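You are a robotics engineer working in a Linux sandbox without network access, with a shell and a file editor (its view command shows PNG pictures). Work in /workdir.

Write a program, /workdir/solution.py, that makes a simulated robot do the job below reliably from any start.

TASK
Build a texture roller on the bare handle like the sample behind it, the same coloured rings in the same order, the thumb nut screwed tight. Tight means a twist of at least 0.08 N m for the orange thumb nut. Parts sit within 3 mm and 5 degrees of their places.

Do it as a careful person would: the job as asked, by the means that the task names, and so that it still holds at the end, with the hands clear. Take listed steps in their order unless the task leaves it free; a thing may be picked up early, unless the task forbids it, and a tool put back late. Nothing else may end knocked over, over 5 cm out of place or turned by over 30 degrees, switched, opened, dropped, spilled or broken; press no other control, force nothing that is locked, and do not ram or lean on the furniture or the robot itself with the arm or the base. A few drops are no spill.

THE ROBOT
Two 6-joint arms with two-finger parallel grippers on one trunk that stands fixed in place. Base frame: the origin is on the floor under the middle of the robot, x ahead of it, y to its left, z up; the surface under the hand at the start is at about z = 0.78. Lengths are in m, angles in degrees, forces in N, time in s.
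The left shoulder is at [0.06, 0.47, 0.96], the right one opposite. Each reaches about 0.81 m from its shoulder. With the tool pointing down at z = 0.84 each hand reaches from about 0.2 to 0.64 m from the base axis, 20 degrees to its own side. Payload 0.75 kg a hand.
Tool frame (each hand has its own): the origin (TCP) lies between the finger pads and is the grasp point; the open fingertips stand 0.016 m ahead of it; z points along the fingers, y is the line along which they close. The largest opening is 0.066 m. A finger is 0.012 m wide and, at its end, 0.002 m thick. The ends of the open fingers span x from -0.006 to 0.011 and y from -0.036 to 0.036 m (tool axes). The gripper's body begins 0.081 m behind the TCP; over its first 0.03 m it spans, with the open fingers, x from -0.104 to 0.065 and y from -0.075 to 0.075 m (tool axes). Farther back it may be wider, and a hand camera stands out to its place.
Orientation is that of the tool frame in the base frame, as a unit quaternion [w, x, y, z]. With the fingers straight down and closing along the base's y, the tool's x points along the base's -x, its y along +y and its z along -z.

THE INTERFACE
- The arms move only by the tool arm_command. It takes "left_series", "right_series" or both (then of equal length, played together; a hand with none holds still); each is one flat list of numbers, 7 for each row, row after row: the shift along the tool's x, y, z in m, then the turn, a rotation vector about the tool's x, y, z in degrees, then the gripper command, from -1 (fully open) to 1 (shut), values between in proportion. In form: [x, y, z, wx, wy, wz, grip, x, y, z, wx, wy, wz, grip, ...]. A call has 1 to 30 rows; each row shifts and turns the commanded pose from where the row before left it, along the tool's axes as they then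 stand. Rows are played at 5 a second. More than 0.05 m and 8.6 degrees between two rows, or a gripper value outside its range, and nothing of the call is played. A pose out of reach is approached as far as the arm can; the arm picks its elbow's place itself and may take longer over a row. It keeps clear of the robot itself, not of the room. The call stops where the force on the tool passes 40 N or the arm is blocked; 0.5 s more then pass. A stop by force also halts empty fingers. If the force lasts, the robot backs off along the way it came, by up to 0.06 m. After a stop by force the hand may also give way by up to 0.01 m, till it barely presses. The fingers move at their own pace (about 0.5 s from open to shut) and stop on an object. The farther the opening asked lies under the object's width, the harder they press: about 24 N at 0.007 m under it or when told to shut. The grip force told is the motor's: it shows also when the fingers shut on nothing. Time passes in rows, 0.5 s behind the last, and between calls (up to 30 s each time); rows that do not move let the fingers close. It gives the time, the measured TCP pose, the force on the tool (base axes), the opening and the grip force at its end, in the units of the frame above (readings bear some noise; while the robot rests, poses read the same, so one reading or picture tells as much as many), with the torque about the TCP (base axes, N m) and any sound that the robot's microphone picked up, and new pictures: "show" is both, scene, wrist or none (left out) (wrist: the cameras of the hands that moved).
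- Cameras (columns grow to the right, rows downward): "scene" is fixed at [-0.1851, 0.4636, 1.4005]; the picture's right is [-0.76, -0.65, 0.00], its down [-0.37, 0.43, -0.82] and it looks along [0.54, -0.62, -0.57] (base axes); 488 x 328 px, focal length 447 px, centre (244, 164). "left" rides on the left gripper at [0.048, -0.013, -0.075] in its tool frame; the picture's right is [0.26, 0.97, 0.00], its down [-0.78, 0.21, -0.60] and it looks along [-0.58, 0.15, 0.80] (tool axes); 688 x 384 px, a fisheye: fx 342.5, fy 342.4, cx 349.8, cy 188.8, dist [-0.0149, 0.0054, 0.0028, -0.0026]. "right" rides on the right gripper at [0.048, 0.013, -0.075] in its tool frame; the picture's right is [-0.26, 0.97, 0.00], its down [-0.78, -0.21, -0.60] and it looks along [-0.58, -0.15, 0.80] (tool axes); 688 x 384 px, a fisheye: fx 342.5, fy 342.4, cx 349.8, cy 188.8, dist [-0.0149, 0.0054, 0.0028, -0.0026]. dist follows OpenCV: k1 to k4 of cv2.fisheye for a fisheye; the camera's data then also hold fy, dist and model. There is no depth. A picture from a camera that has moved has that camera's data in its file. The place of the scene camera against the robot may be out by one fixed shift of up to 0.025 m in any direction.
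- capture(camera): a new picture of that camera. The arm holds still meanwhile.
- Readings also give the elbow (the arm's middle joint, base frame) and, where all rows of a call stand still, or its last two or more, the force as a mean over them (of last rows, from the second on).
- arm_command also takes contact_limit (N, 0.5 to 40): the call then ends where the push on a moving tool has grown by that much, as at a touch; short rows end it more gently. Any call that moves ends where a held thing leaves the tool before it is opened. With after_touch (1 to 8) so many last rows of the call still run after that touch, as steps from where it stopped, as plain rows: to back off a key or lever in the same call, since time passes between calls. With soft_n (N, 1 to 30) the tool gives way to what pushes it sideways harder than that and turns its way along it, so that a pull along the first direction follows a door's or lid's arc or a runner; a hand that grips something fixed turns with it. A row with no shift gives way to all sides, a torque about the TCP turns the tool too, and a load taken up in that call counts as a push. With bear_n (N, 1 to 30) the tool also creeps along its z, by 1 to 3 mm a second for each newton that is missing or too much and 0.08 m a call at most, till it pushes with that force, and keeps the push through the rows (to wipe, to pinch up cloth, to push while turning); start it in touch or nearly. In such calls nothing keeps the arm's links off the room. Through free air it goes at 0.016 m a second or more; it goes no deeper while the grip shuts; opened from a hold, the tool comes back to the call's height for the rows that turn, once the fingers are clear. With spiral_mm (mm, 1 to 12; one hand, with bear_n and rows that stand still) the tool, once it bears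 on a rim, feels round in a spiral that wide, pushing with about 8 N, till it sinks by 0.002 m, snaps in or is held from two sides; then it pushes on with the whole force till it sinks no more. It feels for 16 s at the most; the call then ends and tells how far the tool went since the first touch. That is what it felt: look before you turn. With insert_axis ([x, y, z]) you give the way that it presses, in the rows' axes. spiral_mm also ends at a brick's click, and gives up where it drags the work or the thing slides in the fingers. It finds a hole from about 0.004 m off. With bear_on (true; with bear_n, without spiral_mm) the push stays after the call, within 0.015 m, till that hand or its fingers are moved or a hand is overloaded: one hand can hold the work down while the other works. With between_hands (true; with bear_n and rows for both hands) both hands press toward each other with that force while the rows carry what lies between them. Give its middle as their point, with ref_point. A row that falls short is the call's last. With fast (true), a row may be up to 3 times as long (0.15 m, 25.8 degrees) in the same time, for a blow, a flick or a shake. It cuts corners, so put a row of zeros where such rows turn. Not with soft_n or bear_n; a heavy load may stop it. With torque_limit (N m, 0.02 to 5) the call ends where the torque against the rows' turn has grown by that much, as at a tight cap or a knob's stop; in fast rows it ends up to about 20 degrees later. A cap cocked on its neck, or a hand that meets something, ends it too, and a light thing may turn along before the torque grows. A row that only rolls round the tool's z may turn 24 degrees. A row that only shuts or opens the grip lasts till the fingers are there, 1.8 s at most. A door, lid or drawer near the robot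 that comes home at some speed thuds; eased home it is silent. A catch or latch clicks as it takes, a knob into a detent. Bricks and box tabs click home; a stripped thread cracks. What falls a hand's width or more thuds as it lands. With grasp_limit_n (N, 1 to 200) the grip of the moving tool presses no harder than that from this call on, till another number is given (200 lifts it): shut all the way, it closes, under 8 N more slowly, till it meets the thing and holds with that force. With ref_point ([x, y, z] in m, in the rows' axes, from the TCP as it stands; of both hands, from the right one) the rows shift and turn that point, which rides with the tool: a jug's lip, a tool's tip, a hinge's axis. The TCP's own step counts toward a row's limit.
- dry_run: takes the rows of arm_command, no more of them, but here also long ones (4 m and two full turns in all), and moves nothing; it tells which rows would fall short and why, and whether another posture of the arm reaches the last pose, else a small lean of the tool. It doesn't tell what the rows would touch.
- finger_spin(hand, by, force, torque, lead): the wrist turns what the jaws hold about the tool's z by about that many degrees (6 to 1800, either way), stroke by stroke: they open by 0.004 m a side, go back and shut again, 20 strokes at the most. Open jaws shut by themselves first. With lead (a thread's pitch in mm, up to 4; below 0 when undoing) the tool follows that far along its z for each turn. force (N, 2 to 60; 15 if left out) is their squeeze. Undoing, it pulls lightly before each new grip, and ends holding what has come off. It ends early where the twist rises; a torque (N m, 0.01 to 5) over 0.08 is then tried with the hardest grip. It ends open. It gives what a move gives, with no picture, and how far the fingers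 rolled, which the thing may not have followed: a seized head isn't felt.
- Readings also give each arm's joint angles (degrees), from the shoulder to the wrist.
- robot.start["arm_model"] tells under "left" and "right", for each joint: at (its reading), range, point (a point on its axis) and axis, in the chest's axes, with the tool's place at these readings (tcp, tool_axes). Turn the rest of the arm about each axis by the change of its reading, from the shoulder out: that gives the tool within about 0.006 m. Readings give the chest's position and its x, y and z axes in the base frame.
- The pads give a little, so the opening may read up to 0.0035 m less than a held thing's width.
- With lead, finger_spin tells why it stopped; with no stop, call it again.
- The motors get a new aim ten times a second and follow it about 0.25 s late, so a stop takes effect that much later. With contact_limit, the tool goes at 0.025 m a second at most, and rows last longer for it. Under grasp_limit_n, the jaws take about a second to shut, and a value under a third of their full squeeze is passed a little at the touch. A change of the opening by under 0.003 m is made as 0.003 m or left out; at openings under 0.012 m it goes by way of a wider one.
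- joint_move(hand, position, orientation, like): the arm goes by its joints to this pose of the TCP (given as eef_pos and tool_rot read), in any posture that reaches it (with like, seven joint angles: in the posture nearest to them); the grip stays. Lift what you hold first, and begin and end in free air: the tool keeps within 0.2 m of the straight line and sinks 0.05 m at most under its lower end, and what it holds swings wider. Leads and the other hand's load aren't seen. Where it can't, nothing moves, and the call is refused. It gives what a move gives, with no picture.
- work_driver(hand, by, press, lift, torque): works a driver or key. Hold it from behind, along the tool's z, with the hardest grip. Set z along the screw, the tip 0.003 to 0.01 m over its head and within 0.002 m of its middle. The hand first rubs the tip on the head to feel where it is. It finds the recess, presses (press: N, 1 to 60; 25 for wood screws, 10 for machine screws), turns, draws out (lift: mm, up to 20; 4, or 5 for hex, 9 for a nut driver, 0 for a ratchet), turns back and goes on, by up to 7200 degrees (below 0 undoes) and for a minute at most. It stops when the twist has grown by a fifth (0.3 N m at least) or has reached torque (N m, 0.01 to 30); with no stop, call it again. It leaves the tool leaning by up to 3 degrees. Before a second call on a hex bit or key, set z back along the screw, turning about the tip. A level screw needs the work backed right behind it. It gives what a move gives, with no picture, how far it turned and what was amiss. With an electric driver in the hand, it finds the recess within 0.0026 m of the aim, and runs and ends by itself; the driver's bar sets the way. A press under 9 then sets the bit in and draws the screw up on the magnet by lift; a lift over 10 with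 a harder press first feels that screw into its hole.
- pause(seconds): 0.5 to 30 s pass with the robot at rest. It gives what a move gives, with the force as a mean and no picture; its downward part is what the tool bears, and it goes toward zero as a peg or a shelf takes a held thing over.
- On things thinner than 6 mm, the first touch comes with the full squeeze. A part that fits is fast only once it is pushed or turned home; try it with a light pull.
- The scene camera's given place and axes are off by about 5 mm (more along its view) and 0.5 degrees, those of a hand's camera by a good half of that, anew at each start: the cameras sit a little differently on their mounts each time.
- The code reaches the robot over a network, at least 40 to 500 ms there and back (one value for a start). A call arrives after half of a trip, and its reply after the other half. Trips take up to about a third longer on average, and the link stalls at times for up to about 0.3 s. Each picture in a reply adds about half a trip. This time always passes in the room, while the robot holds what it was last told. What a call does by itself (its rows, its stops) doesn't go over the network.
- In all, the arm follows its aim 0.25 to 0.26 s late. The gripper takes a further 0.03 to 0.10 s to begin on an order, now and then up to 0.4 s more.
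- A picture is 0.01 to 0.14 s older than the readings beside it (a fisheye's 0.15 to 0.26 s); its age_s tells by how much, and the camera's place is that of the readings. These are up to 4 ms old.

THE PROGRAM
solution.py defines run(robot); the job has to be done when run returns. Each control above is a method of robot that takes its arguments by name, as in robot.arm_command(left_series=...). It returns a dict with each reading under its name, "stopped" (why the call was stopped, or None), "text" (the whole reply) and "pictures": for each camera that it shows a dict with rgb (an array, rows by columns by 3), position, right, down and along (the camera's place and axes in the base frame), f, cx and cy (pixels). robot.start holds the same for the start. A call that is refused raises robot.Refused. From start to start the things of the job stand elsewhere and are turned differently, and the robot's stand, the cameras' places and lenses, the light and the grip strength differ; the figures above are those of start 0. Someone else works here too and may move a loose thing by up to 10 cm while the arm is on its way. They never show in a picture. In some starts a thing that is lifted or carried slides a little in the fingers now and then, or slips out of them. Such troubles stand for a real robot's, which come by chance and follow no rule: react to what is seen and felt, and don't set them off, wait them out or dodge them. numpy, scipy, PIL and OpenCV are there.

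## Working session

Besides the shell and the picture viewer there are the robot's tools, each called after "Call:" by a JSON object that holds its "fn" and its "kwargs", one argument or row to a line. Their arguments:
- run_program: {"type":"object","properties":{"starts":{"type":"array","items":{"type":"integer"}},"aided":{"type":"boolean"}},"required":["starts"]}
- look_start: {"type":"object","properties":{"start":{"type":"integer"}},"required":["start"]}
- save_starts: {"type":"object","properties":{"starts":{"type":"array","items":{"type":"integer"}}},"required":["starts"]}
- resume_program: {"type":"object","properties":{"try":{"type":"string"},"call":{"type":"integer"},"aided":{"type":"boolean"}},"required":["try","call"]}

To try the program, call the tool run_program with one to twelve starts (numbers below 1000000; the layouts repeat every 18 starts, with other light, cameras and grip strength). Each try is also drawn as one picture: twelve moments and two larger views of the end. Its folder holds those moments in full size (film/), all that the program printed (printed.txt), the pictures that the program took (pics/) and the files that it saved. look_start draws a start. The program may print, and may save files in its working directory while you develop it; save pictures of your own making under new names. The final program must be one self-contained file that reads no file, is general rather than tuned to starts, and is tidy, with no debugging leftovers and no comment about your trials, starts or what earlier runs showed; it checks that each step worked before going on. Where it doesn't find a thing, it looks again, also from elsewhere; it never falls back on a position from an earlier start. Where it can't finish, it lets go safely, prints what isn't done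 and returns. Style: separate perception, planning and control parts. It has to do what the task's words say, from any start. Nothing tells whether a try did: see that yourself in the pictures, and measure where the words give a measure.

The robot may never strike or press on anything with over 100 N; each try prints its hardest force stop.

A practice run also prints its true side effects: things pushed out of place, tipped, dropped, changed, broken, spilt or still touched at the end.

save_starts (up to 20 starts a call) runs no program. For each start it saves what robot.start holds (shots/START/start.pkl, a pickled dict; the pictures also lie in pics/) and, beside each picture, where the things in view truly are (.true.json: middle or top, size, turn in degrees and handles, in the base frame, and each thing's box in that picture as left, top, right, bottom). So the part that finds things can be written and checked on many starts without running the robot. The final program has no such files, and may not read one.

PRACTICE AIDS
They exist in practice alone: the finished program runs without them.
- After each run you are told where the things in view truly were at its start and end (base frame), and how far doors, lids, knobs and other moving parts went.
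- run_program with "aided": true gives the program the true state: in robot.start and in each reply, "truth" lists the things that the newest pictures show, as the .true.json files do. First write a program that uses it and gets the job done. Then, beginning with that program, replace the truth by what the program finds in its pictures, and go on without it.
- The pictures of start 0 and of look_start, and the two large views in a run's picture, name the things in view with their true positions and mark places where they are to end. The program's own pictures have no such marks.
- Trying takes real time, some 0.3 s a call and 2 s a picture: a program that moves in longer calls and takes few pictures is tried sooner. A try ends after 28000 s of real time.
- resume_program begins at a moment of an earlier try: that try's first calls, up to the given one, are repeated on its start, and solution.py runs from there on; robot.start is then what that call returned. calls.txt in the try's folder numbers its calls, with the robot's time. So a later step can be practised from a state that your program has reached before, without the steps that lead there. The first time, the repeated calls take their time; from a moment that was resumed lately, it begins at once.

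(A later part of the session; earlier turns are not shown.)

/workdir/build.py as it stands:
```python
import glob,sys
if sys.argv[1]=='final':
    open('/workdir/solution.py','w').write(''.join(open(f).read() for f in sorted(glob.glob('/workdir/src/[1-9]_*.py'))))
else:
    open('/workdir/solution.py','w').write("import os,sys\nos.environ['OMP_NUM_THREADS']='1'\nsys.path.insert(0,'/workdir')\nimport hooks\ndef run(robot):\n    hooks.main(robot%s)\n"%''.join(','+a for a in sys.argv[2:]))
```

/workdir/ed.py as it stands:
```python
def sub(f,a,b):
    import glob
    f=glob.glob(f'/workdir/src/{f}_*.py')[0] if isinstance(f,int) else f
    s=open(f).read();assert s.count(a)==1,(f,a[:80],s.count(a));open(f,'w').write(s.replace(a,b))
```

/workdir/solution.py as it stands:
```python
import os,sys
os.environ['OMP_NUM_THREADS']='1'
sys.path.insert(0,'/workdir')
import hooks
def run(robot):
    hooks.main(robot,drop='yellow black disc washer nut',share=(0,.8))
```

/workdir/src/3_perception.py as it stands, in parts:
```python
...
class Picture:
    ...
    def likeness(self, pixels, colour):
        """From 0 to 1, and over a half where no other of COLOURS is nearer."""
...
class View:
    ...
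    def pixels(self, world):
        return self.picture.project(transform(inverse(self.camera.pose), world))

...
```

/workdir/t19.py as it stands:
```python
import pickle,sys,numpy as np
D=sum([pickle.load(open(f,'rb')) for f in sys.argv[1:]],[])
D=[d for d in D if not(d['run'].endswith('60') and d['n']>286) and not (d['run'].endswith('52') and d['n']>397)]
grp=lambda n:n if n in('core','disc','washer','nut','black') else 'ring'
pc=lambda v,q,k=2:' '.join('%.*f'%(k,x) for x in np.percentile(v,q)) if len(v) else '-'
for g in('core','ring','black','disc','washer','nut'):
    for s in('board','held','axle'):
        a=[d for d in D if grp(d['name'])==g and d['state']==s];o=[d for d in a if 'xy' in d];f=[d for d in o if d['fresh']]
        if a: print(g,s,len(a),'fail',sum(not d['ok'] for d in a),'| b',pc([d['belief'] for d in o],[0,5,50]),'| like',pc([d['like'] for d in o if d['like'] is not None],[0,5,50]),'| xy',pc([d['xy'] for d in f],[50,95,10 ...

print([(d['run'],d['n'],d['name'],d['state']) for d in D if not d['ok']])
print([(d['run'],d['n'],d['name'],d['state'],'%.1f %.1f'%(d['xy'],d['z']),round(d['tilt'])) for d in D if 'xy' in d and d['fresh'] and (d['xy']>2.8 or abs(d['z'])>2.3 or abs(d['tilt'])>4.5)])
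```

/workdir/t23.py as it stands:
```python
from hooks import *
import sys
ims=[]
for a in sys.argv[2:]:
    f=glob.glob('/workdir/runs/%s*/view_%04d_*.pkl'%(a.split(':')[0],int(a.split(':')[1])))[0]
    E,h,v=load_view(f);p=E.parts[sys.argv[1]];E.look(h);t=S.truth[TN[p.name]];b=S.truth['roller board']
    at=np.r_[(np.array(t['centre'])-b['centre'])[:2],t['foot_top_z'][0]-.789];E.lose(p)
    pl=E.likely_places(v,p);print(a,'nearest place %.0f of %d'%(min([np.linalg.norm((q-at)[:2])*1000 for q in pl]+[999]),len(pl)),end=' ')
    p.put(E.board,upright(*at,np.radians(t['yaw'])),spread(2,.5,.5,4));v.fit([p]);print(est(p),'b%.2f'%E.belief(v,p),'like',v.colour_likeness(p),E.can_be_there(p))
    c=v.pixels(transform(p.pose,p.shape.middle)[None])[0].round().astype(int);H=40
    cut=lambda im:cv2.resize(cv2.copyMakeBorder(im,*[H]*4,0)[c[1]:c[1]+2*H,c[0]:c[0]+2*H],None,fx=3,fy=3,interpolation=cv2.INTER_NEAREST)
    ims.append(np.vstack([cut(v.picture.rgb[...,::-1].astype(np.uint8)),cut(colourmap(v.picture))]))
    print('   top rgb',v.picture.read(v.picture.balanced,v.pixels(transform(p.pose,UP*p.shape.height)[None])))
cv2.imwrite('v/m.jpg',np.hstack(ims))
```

View /workdir/v/m.jpg

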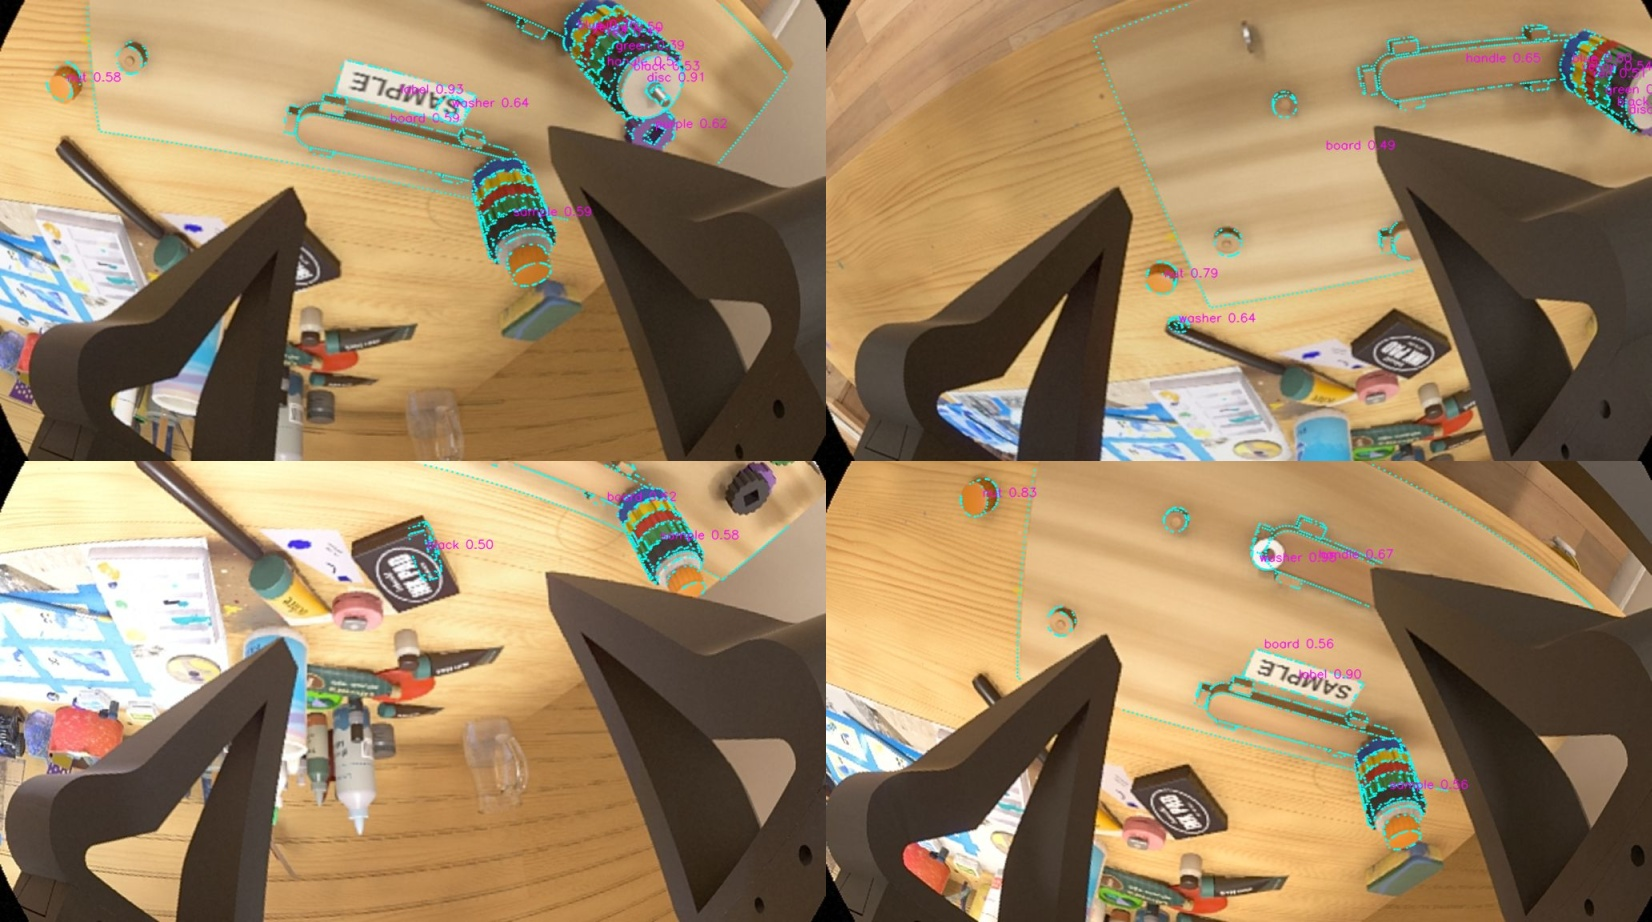

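```bash
cd /workdir; export OMP_NUM_THREADS=1; sed -i 's/;H=40/;H=40;print(c,end="");c=np.clip(c,0,[687,383])/' t23.py; python t23.py nut 024_start52:286 024_start52:290 026_start80:382 026_start80:399 026_start80:401 026_start81:386 026_start81:388;  ./lg 026_start80 370 460 'stock|settled|hold|TEXT' | head -50
```

```text
024_start52:286 nearest place 6 of 1 nut[board] [  67.6 -338.1] z-8.9 yaw-51 tilt0.0 b0.78 like 0.44779342 True
[325 136]   top rgb [[225.11 177.4  126.9 ]]
024_start52:290 nearest place 7 of 1 nut[board] [  67.5 -337.9] z-9.0 yaw-51 tilt0.0 b0.71 like 0.41362175 True
[334 179]   top rgb [[228.77 185.9  128.29]]
026_start80:382 nearest place 8 of 2 nut[board] [ -26.1 -250.1] z0.0 yaw47 tilt0.0 b0.82 like 0.9241165 True
[199  -1]   top rgb [[210.99 116.75  45.91]]
026_start80:399 nearest place 999 of 0 nut[board] [ -29.4 -253.5] z0.1 yaw45 tilt0.1 b0.14 like 0.16837664 True
[359  72]   top rgb [[220.21 166.34 118.73]]
026_start80:401 nearest place 999 of 0 nut[board] [ -29.2 -253.6] z0.1 yaw45 tilt0.0 b-0.02 like 0.11189839 True
[402  54]   top rgb [[216.61 173.96 133.81]]
026_start81:386 nearest place 2 of 1 nut[board] [  48.3 -314.2] z-8.9 yaw111 tilt0.0 b0.79 like 0.44268808 True
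[359  81]   top rgb [[212.27 152.12  91.98]]
026_start81:388 nearest place 1 of 1 nut[board] [  48.2 -314.2] z-8.9 yaw111 tilt0.0 b0.94 like 0.53109086 True
[352 157]   top rgb [[217.79 157.01  79.83]]
371 watch True washer[handle] [-49.4 40 ] z88.5 yaw0 tilt1.0 axle[0.1 -0 ] b0.78 fix0.60 TRUE [-50 40] z[88 91] yaw-77.0 tilt0
371 MOUNTED washer[handle] [-49.4 40 ] z88.5 yaw0 tilt1.0 axle[0.1 -0 ] TRUE [-50 40] z[88 91] yaw-77.0 tilt0 cpu 106
371 mount nut
371 search nut
371 travel right [310 -177 973] yaw0 lean0
374 find False nut unknown TRUE [-28 -250] z[0 14] yaw47.0 tilt0
374 travel right [317 -217 973] yaw0 lean0
376 find False nut unknown TRUE [-28 -250] z[0 14] yaw47.0 tilt0
376 travel right [248 -97 973] yaw0 lean0
378 find True nut[board] [-144.1 -452.8] z3.5 yaw-172 tilt90.6 TRUE [-28 -250] z[0 14] yaw47.0 tilt0
378 confirm nut
378 travel right [191 -400 976] yaw35 lean0
380 watch False nut unknown b0.00 fix0.47 TRUE [-28 -250] z[0 14] yaw47.0 tilt0
380 travel right [408 -78 973] yaw0 lean0
382 find True nut[board] [-19.6 -248 ] z-0.0 yaw-0 tilt0.0 TRUE [-28 -250] z[0 14] yaw47.0 tilt0
382 confirm nut
382 travel right [324 -195 973] yaw35 lean0
384 watch True nut[board] [-26.7 -250.5] z0.1 yaw0 tilt0.0 b0.99 fix0.62 TRUE [-28 -250] z[0 14] yaw47.0 tilt0
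384 pick nut
385 travel right [348 -176 853] yaw30 lean0
387 watch True nut[board] [-27.2 -250.2] z0.4 yaw-0 tilt0.0 b1.02 fix0.69 TRUE [-28 -250] z[0 14] yaw47.0 tilt0
387 take right nut [348 -175 808] yaw29 lean0
389 watch True nut[board] [-27.3 -250.3] z0.4 yaw0 tilt0.1 b1.03 fix0.56 TRUE [-28 -250] z[0 14] yaw47.0 tilt0
393 shut 24.4
393 deliver nut
393 set_down nut [-96 -120 0] yaw30 lean0
393 travel right [279 -44 833] yaw59 lean0
394 PRINT DROP nut[right] [-29.2 -252.8] z112.3 yaw0 tilt1.4 inhand[2.6 0 19.9]
396 shut 0.0
396 PRINT Trying again, as practice drop.
396 search nut
396 travel right [308 -180 973] yaw0 lean0
399 find False nut unknown TRUE [-30 -253] z[0 14] yaw45.0 tilt0
399 travel right [317 -217 973] yaw0 lean0
401 find False nut unknown TRUE [-30 -253] z[0 14] yaw45.0 tilt0
401 travel right [248 -96 973] yaw0 lean0
403 find False nut unknown TRUE [-30 -253] z[0 14] yaw45.0 tilt0
403 travel right [408 -78 973] yaw0 lean0
405 find True nut[board] [-28.6 -253.1] z-0.0 yaw0 tilt0.0 TRUE [-30 -253] z[0 14] yaw45.0 tilt0
405 confirm nut
405 travel right [315 -200 973] yaw35 lean0
407 watch True nut[board] [-29.3 -253.8] z0.1 yaw0 tilt0.0 b0.98 fix0.64 TRUE [-30 -253] z[0 14] yaw45.0 tilt0
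407 pick nut
408 travel right [346 -179 853] yaw30 lean0
410 watch True nut[board] [-29.7 -253.5] z0.5 yaw0 tilt0.0 b1.03 fix0.65 TRUE [-30 -253] z[0 14] yaw45.0 tilt0
410 take right nut [346 -178 808] yaw30 lean0
412 watch True nut[board] [-29.9 -253.6] z0.3 yaw-0 tilt0.1 b1.03 fix0.59 TRUE [-30 -253] z[0 14] yaw45.0 tilt0
416 shut 24.4
416 deliver nut
416 set_down nut [-96 -120 0] yaw30 lean0
```

View /workdir/v/m.jpg

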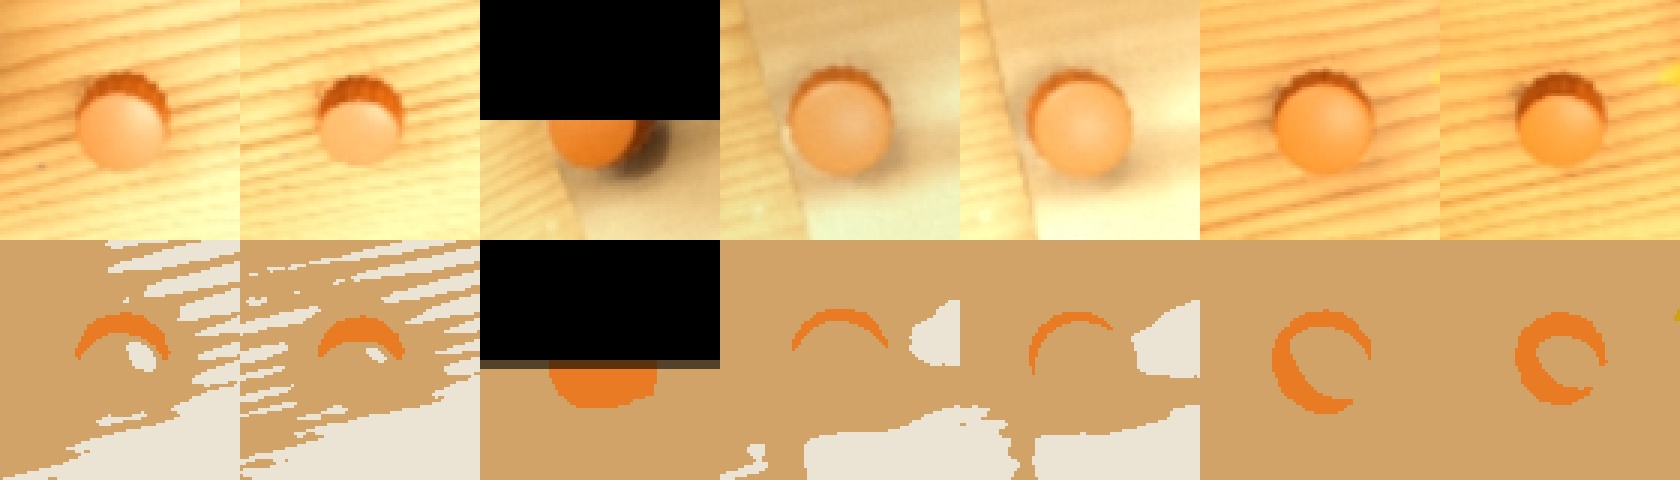

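```bash
cd /workdir; export OMP_NUM_THREADS=1; python - <<'E'
from ed import sub
sub(3,'''        """How much a thing's surface looks like its colour; None if that cannot be told."""''','''        """How much a thing looks like its colour, but for some glare; None if that cannot be told."""''')
sub(3,'''        return self.picture.likeness(self.pixels(world), thing.kind.colour).mean() if len(world) > 3 else None
''','''        if len(world) < 4:
            return None
        return np.sort(self.picture.likeness(self.pixels(world), thing.kind.colour))[len(world) // 3:].mean()
''')
sub(2,"'orange', 0.8, False","'orange', 0.75, False")
E
cat > bench <<'E'
#!/bin/bash
export OMP_NUM_THREADS=1; cd /workdir
(python t18.py /tmp/w1.pkl ${A:-020 022_start4 022_start6} &  python t18.py /tmp/w2.pkl ${B:-022_start5}; wait) 2>&1 | tail -12; python t19.py /tmp/w1.pkl /tmp/w2.pkl
E
sed -i 's/^D=\[d for d in D if not(d.*$//' t19.py
time A="025_start6 025_start8 026_start77 026_start78 026_start80" B="025_start7 026_start81 026_start82" ./bench
```

```text
core board 55 fail 5 | b 0.65 0.70 0.95 | like 0.55 0.74 0.88 | xy 0.5 1.9 4.9 | z -0.9 -0.6 -0.3 0.8 2.5 | tilt 0.7 1.4
core held 55 fail 0 | b 0.81 0.83 0.95 | like - | xy 0.5 1.1 1.4 | z -0.6 -0.3 0.4 1.6 2.1 | tilt 0.9 1.3
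core axle 17 fail 0 | b 0.64 0.67 0.84 | like 0.59 0.60 0.73 | xy 0.4 0.8 1.0 | z 0.0 0.0 0.1 0.1 0.2 | tilt 0.7 0.7
ring board 162 fail 4 | b 0.85 0.98 1.17 | like 0.75 0.79 0.87 | xy 0.5 0.7 0.9 | z -0.4 -0.3 0.1 0.5 0.7 | tilt 0.3 0.3
ring held 207 fail 0 | b 0.94 1.02 1.21 | like - | xy 0.6 1.0 1.4 | z -1.3 -0.9 0.0 0.8 1.8 | tilt 0.9 1.2
ring axle 68 fail 0 | b 0.78 0.90 1.07 | like 0.76 0.83 0.89 | xy 0.5 0.8 0.9 | z -0.6 -0.4 -0.0 0.2 0.3 | tilt 0.9 1.2
black board 50 fail 0 | b 0.55 1.05 1.23 | like 0.54 0.57 0.78 | xy 0.9 1.2 292.8 | z -6.2 -0.7 0.2 0.6 0.7 | tilt 1.1 93.7
black held 48 fail 0 | b 1.02 1.05 1.21 | like - | xy 0.6 1.1 1.3 | z -0.8 -0.3 0.3 0.8 1.0 | tilt 0.9 1.3
black axle 16 fail 0 | b 1.09 1.09 1.17 | like 0.79 0.83 0.86 | xy 0.6 1.1 1.1 | z -0.2 -0.2 0.3 0.6 0.6 | tilt 0.7 0.7
disc board 56 fail 2 | b 0.79 0.90 1.02 | like 0.49 0.56 0.83 | xy 0.6 1.3 2.9 | z -1.7 -0.4 0.3 0.6 0.7 | tilt 2.9 14.3
disc held 54 fail 0 | b 0.69 0.77 0.85 | like - | xy 0.7 1.3 1.8 | z -2.9 -1.5 -0.3 0.4 0.6 | tilt 1.6 1.7
disc axle 16 fail 0 | b 0.85 0.88 1.01 | like 0.52 0.57 0.70 | xy 0.8 1.1 1.2 | z -1.3 -0.6 -0.1 0.2 0.2 | tilt 1.2 1.2
washer board 54 fail 1 | b 0.78 0.83 0.97 | like - | xy 0.8 1.6 1.7 | z -0.9 -0.1 0.4 0.8 1.0 | tilt 179.9 179.9
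washer held 51 fail 0 | b 0.56 0.72 0.91 | like - | xy 0.6 1.4 1.9 | z -1.7 -1.2 -0.4 0.4 0.7 | tilt 178.4 178.8
washer axle 15 fail 0 | b 0.76 0.77 0.90 | like - | xy 0.5 0.8 0.9 | z -0.2 -0.2 -0.0 0.2 0.3 | tilt 178.9 179.4
nut board 56 fail 1 | b 0.86 0.92 1.04 | like 0.51 0.70 0.84 | xy 1.1 2.2 2.5 | z -0.3 -0.1 0.2 0.4 0.5 | tilt 0.1 0.2
nut held 54 fail 0 | b 0.83 0.86 0.97 | like - | xy 0.9 1.9 2.3 | z -1.2 -0.8 -0.0 1.2 3.4 | tilt 1.0 1.7
nut axle 180 fail 0 | b 0.84 0.91 0.98 | like 0.68 0.71 0.79 | xy 1.0 1.7 1.9 | z -0.7 -0.3 0.5 1.1 1.7 | tilt 0.9 1.8
[('025_start66', 21, 'core', 'board'), ('025_start69', 178, 'green', 'board'), ('025_start84', 21, 'core', 'board'), ('026_start77', 113, 'yellow', 'board'), ('026_start80', 22, 'core', 'board'), ('026_start80', 28, 'core', 'board'), ('026_start80', 380, 'nut', 'board'), ('025_start70', 22, 'core', 'board'), ('025_start74', 130, 'red', 'board'), ('025_start75', 123, 'red', 'board'), ('026_start82', 343, 'disc', 'board'), ('026_start82', 348, 'disc', 'board'), ('026_start82', 403, 'washer', 'board')]
[('025_start66', 26, 'core', 'board', '1.6 2.5', -1), ('025_start84', 26, 'core', 'board', '1.5 2.5', -1), ('025_start84', 320, 'nut', 'held', '0.9 3.4', 1), ('026_start77', 299, 'black', 'board', '3.6 -6.2', 14), ('026_start77', 304, 'black', 'board', '292.8 -2.5', 94), ('026_start78', 323, 'washer', 'board', '1.2 0.6', -180), ('026_start78', 326, 'washer', 'board', '1.3 0.5', -180), ('026_start78', 328, 'washer', 'board', '1.0 0.2', -180), ('026_start78', 335, 'washer', 'held', '1.0 0.4', -178), ('026_start78', 343, 'washer', 'held', '0.6 -1.2', -178), ('026_start78', 356, 'washer', 'held', '1.1 -0.3', -178), ('026_start78', 359, 'washer', 'axle', '0.3 0.3', -179), ('025_start73', 20, 'core', 'board', '4.3 0.1', 0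), ('025_start73', 22, 'core', 'board', '4.9 -0.2', 0), ('026_start81', 333, 'washer', 'board', '1.5 0.6', -180), ('026_start81', 336, 'washer', 'board', '0.9 0.8', -180), ('026_start81', 338, 'washer', 'board', '0.8 0.2', -180), ('026_start81', 356, 'washer', 'held', '0.7 -0.4', -178), ('026_start81', 360, 'washer', 'held', '0.6 -0.8', -178), ('026_start81', 367, 'washer', 'held', '1.4 -0.6', -179), ('026_start81', 370, 'washer', 'axle', '0.3 0.2', -179), ('026_start82', 314, 'disc', 'board', '1.3 -0.3', -14), ('026_start82', 317, 'disc', 'board', '1.2 0.1', -12), ('026_start82', 319, 'disc', 'board', '1.1 0.3', -6), ('026_start82', 353, 'disc', 'board', '2.9 -1.7', 2), ('026_start82', 368, 'disc', 'held', '0.5 -2.6', -2), ('026_start82', 381, 'disc', 'held', '0.6 -2.9', -2)]
real	8m33.223s
user	14m46.155s
sys	0m2.682s
```

```bash
cd /workdir; python build.py dev "drop='core red black disc washer nut'" "share=(0,.85)"
```

```text
(no output)
```

Call:
{"fn": "run_program", "kwargs": {
  "starts": [77,82,83,85,86,87],
  "aided": true
}}

```text
start 77: the program ran to its end; ended at 1079 s after 579 calls; force stops 0; side effects: none; picture: runs/027_start77/film.png
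truly, at the start (base frame, m): square core middle [0.555, -0.304, 0.813], turned -44.0 degrees; blue texture ring middle [0.518, 0.253, 0.795], turned -90.0 degrees; yellow texture ring middle [0.596, 0.173, 0.795], turned -90.0 degrees; red texture ring middle [0.44, 0.253, 0.795], turned -90.0 degrees; green texture ring middle [0.44, 0.173, 0.795], turned -90.0 degrees; black texture ring middle [0.596, 0.253, 0.795], turned -90.0 degrees; white end disc middle [0.568, -0.207, 0.799], turned -90.0 degrees; steel washer middle [0.473, -0.143, 0.798], turned -90.0 degrees; orange thumb nut middle [0.424, -0.33, 0.787], turned -137.0 degrees; bare roller handle middle [0.468, -0.003, 0.84], turned -90.0 degrees; purple texture ring middle [0.518, 0.173, 0.795], turned -90.0 degrees; roller board middle [0.518, 0.025, 0.79], turned -90.0 degrees; sample roller middle [0.596, 0.001, 0.842], turned -90.0 degrees
truly, at the end (base frame, m): square core middle [0.467, 0.063, 0.84], turned -179.0 degrees; blue texture ring middle [0.466, 0.063, 0.818], turned -179.0 degrees; yellow texture ring middle [0.466, 0.063, 0.83], turned -179.0 degrees; red texture ring middle [0.466, 0.063, 0.842], turned -89.0 degrees; green texture ring middle [0.466, 0.063, 0.854], turned -179.0 degrees; black texture ring middle [0.467, 0.064, 0.866], turned -89.0 degrees; white end disc middle [0.467, 0.063, 0.875], turned -133.0 degrees; orange thumb nut middle [0.467, 0.064, 0.888], turned 117.0 degrees; purple texture ring middle [0.517, 0.172, 0.795], turned -91.0 degrees
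29 Trying again, as practice drop.
159 Trying again, as practice drop.
240 Trying again, as practice drop.
300 Trying again, as practice drop.
351 Trying again, as practice drop.
359 Trying again, as the washer is no longer where it was.
440 Trying again, as practice drop.
579 end cpu 127

start 82: the program ran to its end; ended at 907 s after 579 calls; force stops 0; side effects: none; picture: runs/027_start82/film.png
truly, at the start (base frame, m): square core middle [0.386, -0.005, 0.822], turned -65.0 degrees; blue texture ring middle [0.368, 0.203, 0.795], turned -90.0 degrees; yellow texture ring middle [0.446, 0.123, 0.795], turned -90.0 degrees; red texture ring middle [0.29, 0.203, 0.795], turned -90.0 degrees; green texture ring middle [0.29, 0.123, 0.795], turned -90.0 degrees; black texture ring middle [0.446, 0.203, 0.795], turned -90.0 degrees; white end disc middle [0.418, -0.257, 0.799], turned -90.0 degrees; steel washer middle [0.323, -0.193, 0.798], turned -90.0 degrees; orange thumb nut middle [0.341, -0.338, 0.787], turned -159.0 degrees; purple texture ring middle [0.368, 0.123, 0.795], turned -90.0 degrees; sample roller middle [0.446, -0.049, 0.842], turned -90.0 degrees; bare roller handle middle [0.318, -0.053, 0.84], turned -90.0 degrees; roller board middle [0.368, -0.025, 0.79], turned -90.0 degrees; black marker middle [0.553, -0.298, 0.788], turned -137.0 degrees; ochre paint tube cap middle [0.613, -0.24, 0.799], turned 118.0 degrees; black ink pad lid middle [0.593, -0.124, 0.794], turned -138.0 degrees
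truly, at the end (base frame, m): blue texture ring middle [0.317, 0.015, 0.818], turned -157.0 degrees; yellow texture ring middle [0.317, 0.015, 0.83], turned -157.0 degrees; red texture ring middle [0.317, 0.015, 0.842], turned -67.0 degrees; green texture ring middle [0.317, 0.014, 0.854], turned -158.0 degrees; black texture ring middle [0.317, 0.014, 0.866], turned -68.0 degrees; white end disc middle [0.317, 0.015, 0.875], turned 63.0 degrees; orange thumb nut middle [0.317, 0.015, 0.888], turned -68.0 degrees; purple texture ring middle [0.367, 0.122, 0.795], turned -90.0 degrees; black marker middle [0.553, -0.298, 0.788], turned -137.0 degrees; bare roller handle middle [0.317, -0.053, 0.84], turned -90.0 degrees; ochre paint tube cap middle [0.613, -0.24, 0.799], turned 118.0 degrees; roller board middle [0.367, -0.026, 0.79], turned -90.0 degrees; white paper scrap middle [0.604, -0.196, 0.78], its own corners [[0.57, -0.192, 0.78], [0.578, -0.256, 0.78], [0.633, -0.18, 0.78], [0.633, -0.153, 0.78]], 100% lying open
truly, parts that move: punch button slides from 0 (shut) to 4 (open) mm: -0 at the start, -0 to -0 on the way, -0 at the end
46 Trying again, as practice drop.
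170 Trying again, as practice drop.
255 Trying again, as the black is no longer where it was.
274 Trying again, as practice drop.
330 Trying again, as practice drop.
387 Trying again, as practice drop.
438 Trying again, as practice drop.
579 end cpu 99

start 83: the program ran to its end; ended at 1027 s after 624 calls; force stops 0; side effects: none; picture: runs/027_start83/film.png
truly, at the start (base frame, m): square core middle [0.416, -0.095, 0.822], turned -98.0 degrees; blue texture ring middle [0.518, 0.353, 0.795], turned -90.0 degrees; yellow texture ring middle [0.596, 0.273, 0.795], turned -90.0 degrees; red texture ring middle [0.44, 0.353, 0.795], turned -90.0 degrees; green texture ring middle [0.44, 0.273, 0.795], turned -90.0 degrees; black texture ring middle [0.596, 0.353, 0.795], turned -90.0 degrees; white end disc middle [0.568, -0.107, 0.799], turned -90.0 degrees; steel washer middle [0.473, -0.043, 0.798], turned -90.0 degrees; orange thumb nut middle [0.465, -0.235, 0.787], turned -71.0 degrees; bare roller handle middle [0.468, 0.097, 0.84], turned -90.0 degrees; purple texture ring middle [0.518, 0.273, 0.795], turned -90.0 degrees; roller board middle [0.518, 0.125, 0.79], turned -90.0 degrees; sample roller middle [0.596, 0.101, 0.842], turned -90.0 degrees; black marker middle [0.703, -0.148, 0.788], turned -137.0 degrees
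truly, at the end (base frame, m): blue texture ring middle [0.467, 0.164, 0.818], turned -123.0 degrees; yellow texture ring middle [0.467, 0.164, 0.83], turned -123.0 degrees; red texture ring middle [0.467, 0.164, 0.842], turned -33.0 degrees; green texture ring middle [0.467, 0.164, 0.854], turned -123.0 degrees; black texture ring middle [0.467, 0.164, 0.866], turned -123.0 degrees; white end disc middle [0.466, 0.165, 0.875], turned 0.0 degrees; orange thumb nut middle [0.467, 0.165, 0.888], turned 83.0 degrees; purple texture ring middle [0.517, 0.272, 0.795], turned -90.0 degrees; bare roller handle middle [0.466, 0.097, 0.84], turned -91.0 degrees; roller board middle [0.516, 0.124, 0.79], turned -90.0 degrees; sample roller middle [0.594, 0.1, 0.842], turned -90.0 degrees
22 Trying again, as the core is no longer where it was.
49 Trying again, as practice drop.
178 Trying again, as practice drop.
261 Trying again, as practice drop.
319 Trying again, as practice drop.
376 Trying again, as practice drop.
429 Trying again, as practice drop.
479 Trying again, as the left hand is held up.
624 end cpu 161

start 85: the program ran to its end; ended at 1019 s after 610 calls; force stops 0; side effects: none; picture: runs/027_start85/film.png
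truly, at the start (base frame, m): square core middle [0.353, -0.067, 0.822], turned 92.0 degrees; blue texture ring middle [0.468, 0.303, 0.795], turned -90.0 degrees; yellow texture ring middle [0.546, 0.223, 0.795], turned -90.0 degrees; red texture ring middle [0.39, 0.303, 0.795], turned -90.0 degrees; green texture ring middle [0.39, 0.223, 0.795], turned -90.0 degrees; black texture ring middle [0.546, 0.303, 0.795], turned -90.0 degrees; white end disc middle [0.518, -0.157, 0.799], turned -90.0 degrees; steel washer middle [0.423, -0.093, 0.798], turned -90.0 degrees; orange thumb nut middle [0.527, -0.227, 0.787], turned 23.0 degrees; purple texture ring middle [0.468, 0.223, 0.795], turned -90.0 degrees; sample roller middle [0.546, 0.051, 0.842], turned -90.0 degrees; bare roller handle middle [0.418, 0.047, 0.84], turned -90.0 degrees; roller board middle [0.468, 0.075, 0.79], turned -90.0 degrees; black marker middle [0.653, -0.198, 0.788], turned -137.0 degrees; ochre paint tube cap middle [0.713, -0.14, 0.799], turned 118.0 degrees; black ink pad lid middle [0.693, -0.024, 0.794], turned -138.0 degrees
truly, at the end (base frame, m): blue texture ring middle [0.416, 0.115, 0.818], turned -141.0 degrees; yellow texture ring middle [0.416, 0.115, 0.83], turned -141.0 degrees; red texture ring middle [0.416, 0.115, 0.842], turned -141.0 degrees; green texture ring middle [0.416, 0.116, 0.854], turned -141.0 degrees; black texture ring middle [0.416, 0.116, 0.866], turned -141.0 degrees; white end disc middle [0.416, 0.115, 0.875], turned -91.0 degrees; orange thumb nut middle [0.416, 0.116, 0.888], turned -5.0 degrees; purple texture ring middle [0.467, 0.223, 0.795], turned -91.0 degrees; bare roller handle middle [0.415, 0.048, 0.84], turned -91.0 degrees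; roller board middle [0.465, 0.075, 0.79], turned -91.0 degrees; sample roller middle [0.543, 0.051, 0.842], turned -90.0 degrees
47 Trying again, as practice drop.
163 Trying again, as practice drop.
256 Trying again, as practice drop.
309 Trying again, as practice drop.
367 Trying again, as practice drop.
381 Trying again, as the washer has moved.
441 Trying again, as practice drop.
610 end cpu 174

start 86: the program ran to its end; ended at 1651 s after 748 calls; force stops 0; side effects: none; picture: runs/027_start86/film.png
truly, at the start (base frame, m): square core middle [0.524, 0.003, 0.822], turned -127.0 degrees; blue texture ring middle [0.518, 0.253, 0.795], turned -90.0 degrees; yellow texture ring middle [0.596, 0.173, 0.795], turned -90.0 degrees; red texture ring middle [0.44, 0.253, 0.795], turned -90.0 degrees; green texture ring middle [0.44, 0.173, 0.795], turned -90.0 degrees; black texture ring middle [0.596, 0.253, 0.795], turned -90.0 degrees; white end disc middle [0.568, -0.207, 0.799], turned -90.0 degrees; steel washer middle [0.473, -0.143, 0.798], turned -90.0 degrees; orange thumb nut middle [0.484, -0.244, 0.796], turned -126.0 degrees; bare roller handle middle [0.468, -0.003, 0.84], turned -90.0 degrees; purple texture ring middle [0.518, 0.173, 0.795], turned -90.0 degrees; roller board middle [0.518, 0.025, 0.79], turned -90.0 degrees; sample roller middle [0.596, 0.001, 0.842], turned -90.0 degrees
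truly, at the end (base frame, m): blue texture ring middle [0.467, 0.064, 0.818], turned -51.0 degrees; yellow texture ring middle [0.467, 0.064, 0.83], turned -51.0 degrees; red texture ring middle [0.467, 0.064, 0.842], turned -51.0 degrees; green texture ring middle [0.467, 0.064, 0.854], turned -141.0 degrees; black texture ring middle [0.467, 0.064, 0.866], turned -141.0 degrees; white end disc middle [0.467, 0.064, 0.875], turned -137.0 degrees; orange thumb nut middle [0.467, 0.064, 0.888], turned 166.0 degrees; purple texture ring middle [0.517, 0.173, 0.795], turned -91.0 degrees
30 Trying again, as practice drop.
75 Trying again, as the blue is no longer where it was.
163 Trying again, as practice drop.
247 Trying again, as practice drop.
279 Trying again, as the left hand is held up.
332 Trying again, as practice drop.
403 Trying again, as practice drop.
466 Trying again, as practice drop.
531 Trying again, as no hand can take the nut.
531 Trying again, as no hand can take the nut.
531 Trying again, as no hand can take the nut.
546 Trying again, as the nut has moved.
548 Trying again, as the nut is no longer where it was.
556 Trying again, as the nut is no longer where it was.
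748 end cpu 258

start 87: the program ran to its end; ended at 1427 s after 690 calls; force stops 0; side effects: none; picture: runs/027_start87/film.png
truly, at the start (base frame, m): square core middle [0.552, -0.083, 0.822], turned 142.0 degrees; blue texture ring middle [0.468, 0.303, 0.795], turned -90.0 degrees; yellow texture ring middle [0.546, 0.223, 0.795], turned -90.0 degrees; red texture ring middle [0.39, 0.303, 0.795], turned -90.0 degrees; green texture ring middle [0.39, 0.223, 0.795], turned -90.0 degrees; black texture ring middle [0.546, 0.303, 0.795], turned -90.0 degrees; white end disc middle [0.518, -0.157, 0.799], turned -90.0 degrees; steel washer middle [0.423, -0.093, 0.798], turned -90.0 degrees; orange thumb nut middle [0.423, -0.157, 0.796], turned -90.0 degrees; bare roller handle middle [0.418, 0.047, 0.84], turned -90.0 degrees; roller board middle [0.468, 0.075, 0.79], turned -90.0 degrees; purple texture ring middle [0.468, 0.223, 0.795], turned -90.0 degrees; sample roller middle [0.546, 0.051, 0.842], turned -90.0 degrees; black marker middle [0.653, -0.198, 0.788], turned -137.0 degrees; black ink pad lid middle [0.693, -0.024, 0.794], turned -138.0 degrees; ochre paint tube cap middle [0.713, -0.14, 0.799], turned 118.0 degrees
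truly, at the end (base frame, m): blue texture ring middle [0.417, 0.116, 0.818], turned -139.0 degrees; yellow texture ring middle [0.417, 0.116, 0.83], turned -138.0 degrees; red texture ring middle [0.417, 0.116, 0.842], turned -138.0 degrees; green texture ring middle [0.417, 0.116, 0.854], turned -138.0 degrees; black texture ring middle [0.417, 0.116, 0.866], turned -48.0 degrees; white end disc middle [0.417, 0.116, 0.875], turned 0.0 degrees; orange thumb nut middle [0.417, 0.116, 0.888], turned -134.0 degrees; purple texture ring middle [0.468, 0.223, 0.795], turned -91.0 degrees; bare roller handle middle [0.417, 0.048, 0.84], turned -90.0 degrees; roller board middle [0.467, 0.075, 0.79], turned -90.0 degrees; sample roller middle [0.545, 0.051, 0.842], turned -90.0 degrees
60 Trying again, as practice drop.
245 Trying again, as practice drop.
330 Trying again, as practice drop.
397 Trying again, as practice drop.
473 Trying again, as practice drop.
520 Trying again, as no hand can take the nut.
520 Trying again, as no hand can take the nut.
520 Trying again, as no hand can take the nut.
545 Trying again, as practice drop.
690 end cpu 266
```

```bash
cd /workdir && ls && wc -l src/* && cat build.py && ls runs | tail -30
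```

```text
__pycache__
an1.py
an10.py
an2.py
an3.py
an4.py
an5.py
an6.py
an7.py
an8.py
an9.py
bench
build.py
cols.pkl
crop.py
dev.py
ed.py
exlib.py
final_v1.py
fing.py
hooks.py
kin.py
lg
mont.py
moved.py
pics
plot.py
poses0.pkl
poses1.pkl
poses2.pkl
probe.py
rig.py
runs
shots
show.py
slid.py
solution.py
src
src_old
src_v1
src_v2
start0
stat1.py
survey.py
t1.py
t10.py
t11.py
t12.py
t13.py
t14.py
t15.py
t16.py
t17.py
t18.py
t19.py
t2.py
t20.py
t21.py
t22.py
t23.py
t3.py
t4.py
t5.py
t6.py
t7.py
t8.py
t9.py
v
vis0.py
zoom.py
  172 src/1_geometry.py
  270 src/2_shapes.py
  501 src/3_perception.py
  332 src/4_finding.py
  252 src/5_planning.py
  125 src/6_control.py
  396 src/7_job.py
 2048 total
import glob,sys
if sys.argv[1]=='final':
    open('/workdir/solution.py','w').write(''.join(open(f).read() for f in sorted(glob.glob('/workdir/src/[1-9]_*.py'))))
else:
    open('/workdir/solution.py','w').write("import os,sys\nos.environ['OMP_NUM_THREADS']='1'\nsys.path.insert(0,'/workdir')\nimport hooks\ndef run(robot):\n    hooks.main(robot%s)\n"%''.join(','+a for a in sys.argv[2:]))
022_start65
023_start53
024_start52
024_start53
024_start60
024_start66
025_start66
025_start67
025_start68
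025_start69
025_start70
025_start71
025_start72
025_start73
025_start74
025_start75
025_start76
025_start84
026_start77
026_start78
026_start79
026_start80
026_start81
026_start82
027_start77
027_start82
027_start83
027_start85
027_start86
027_start87
```

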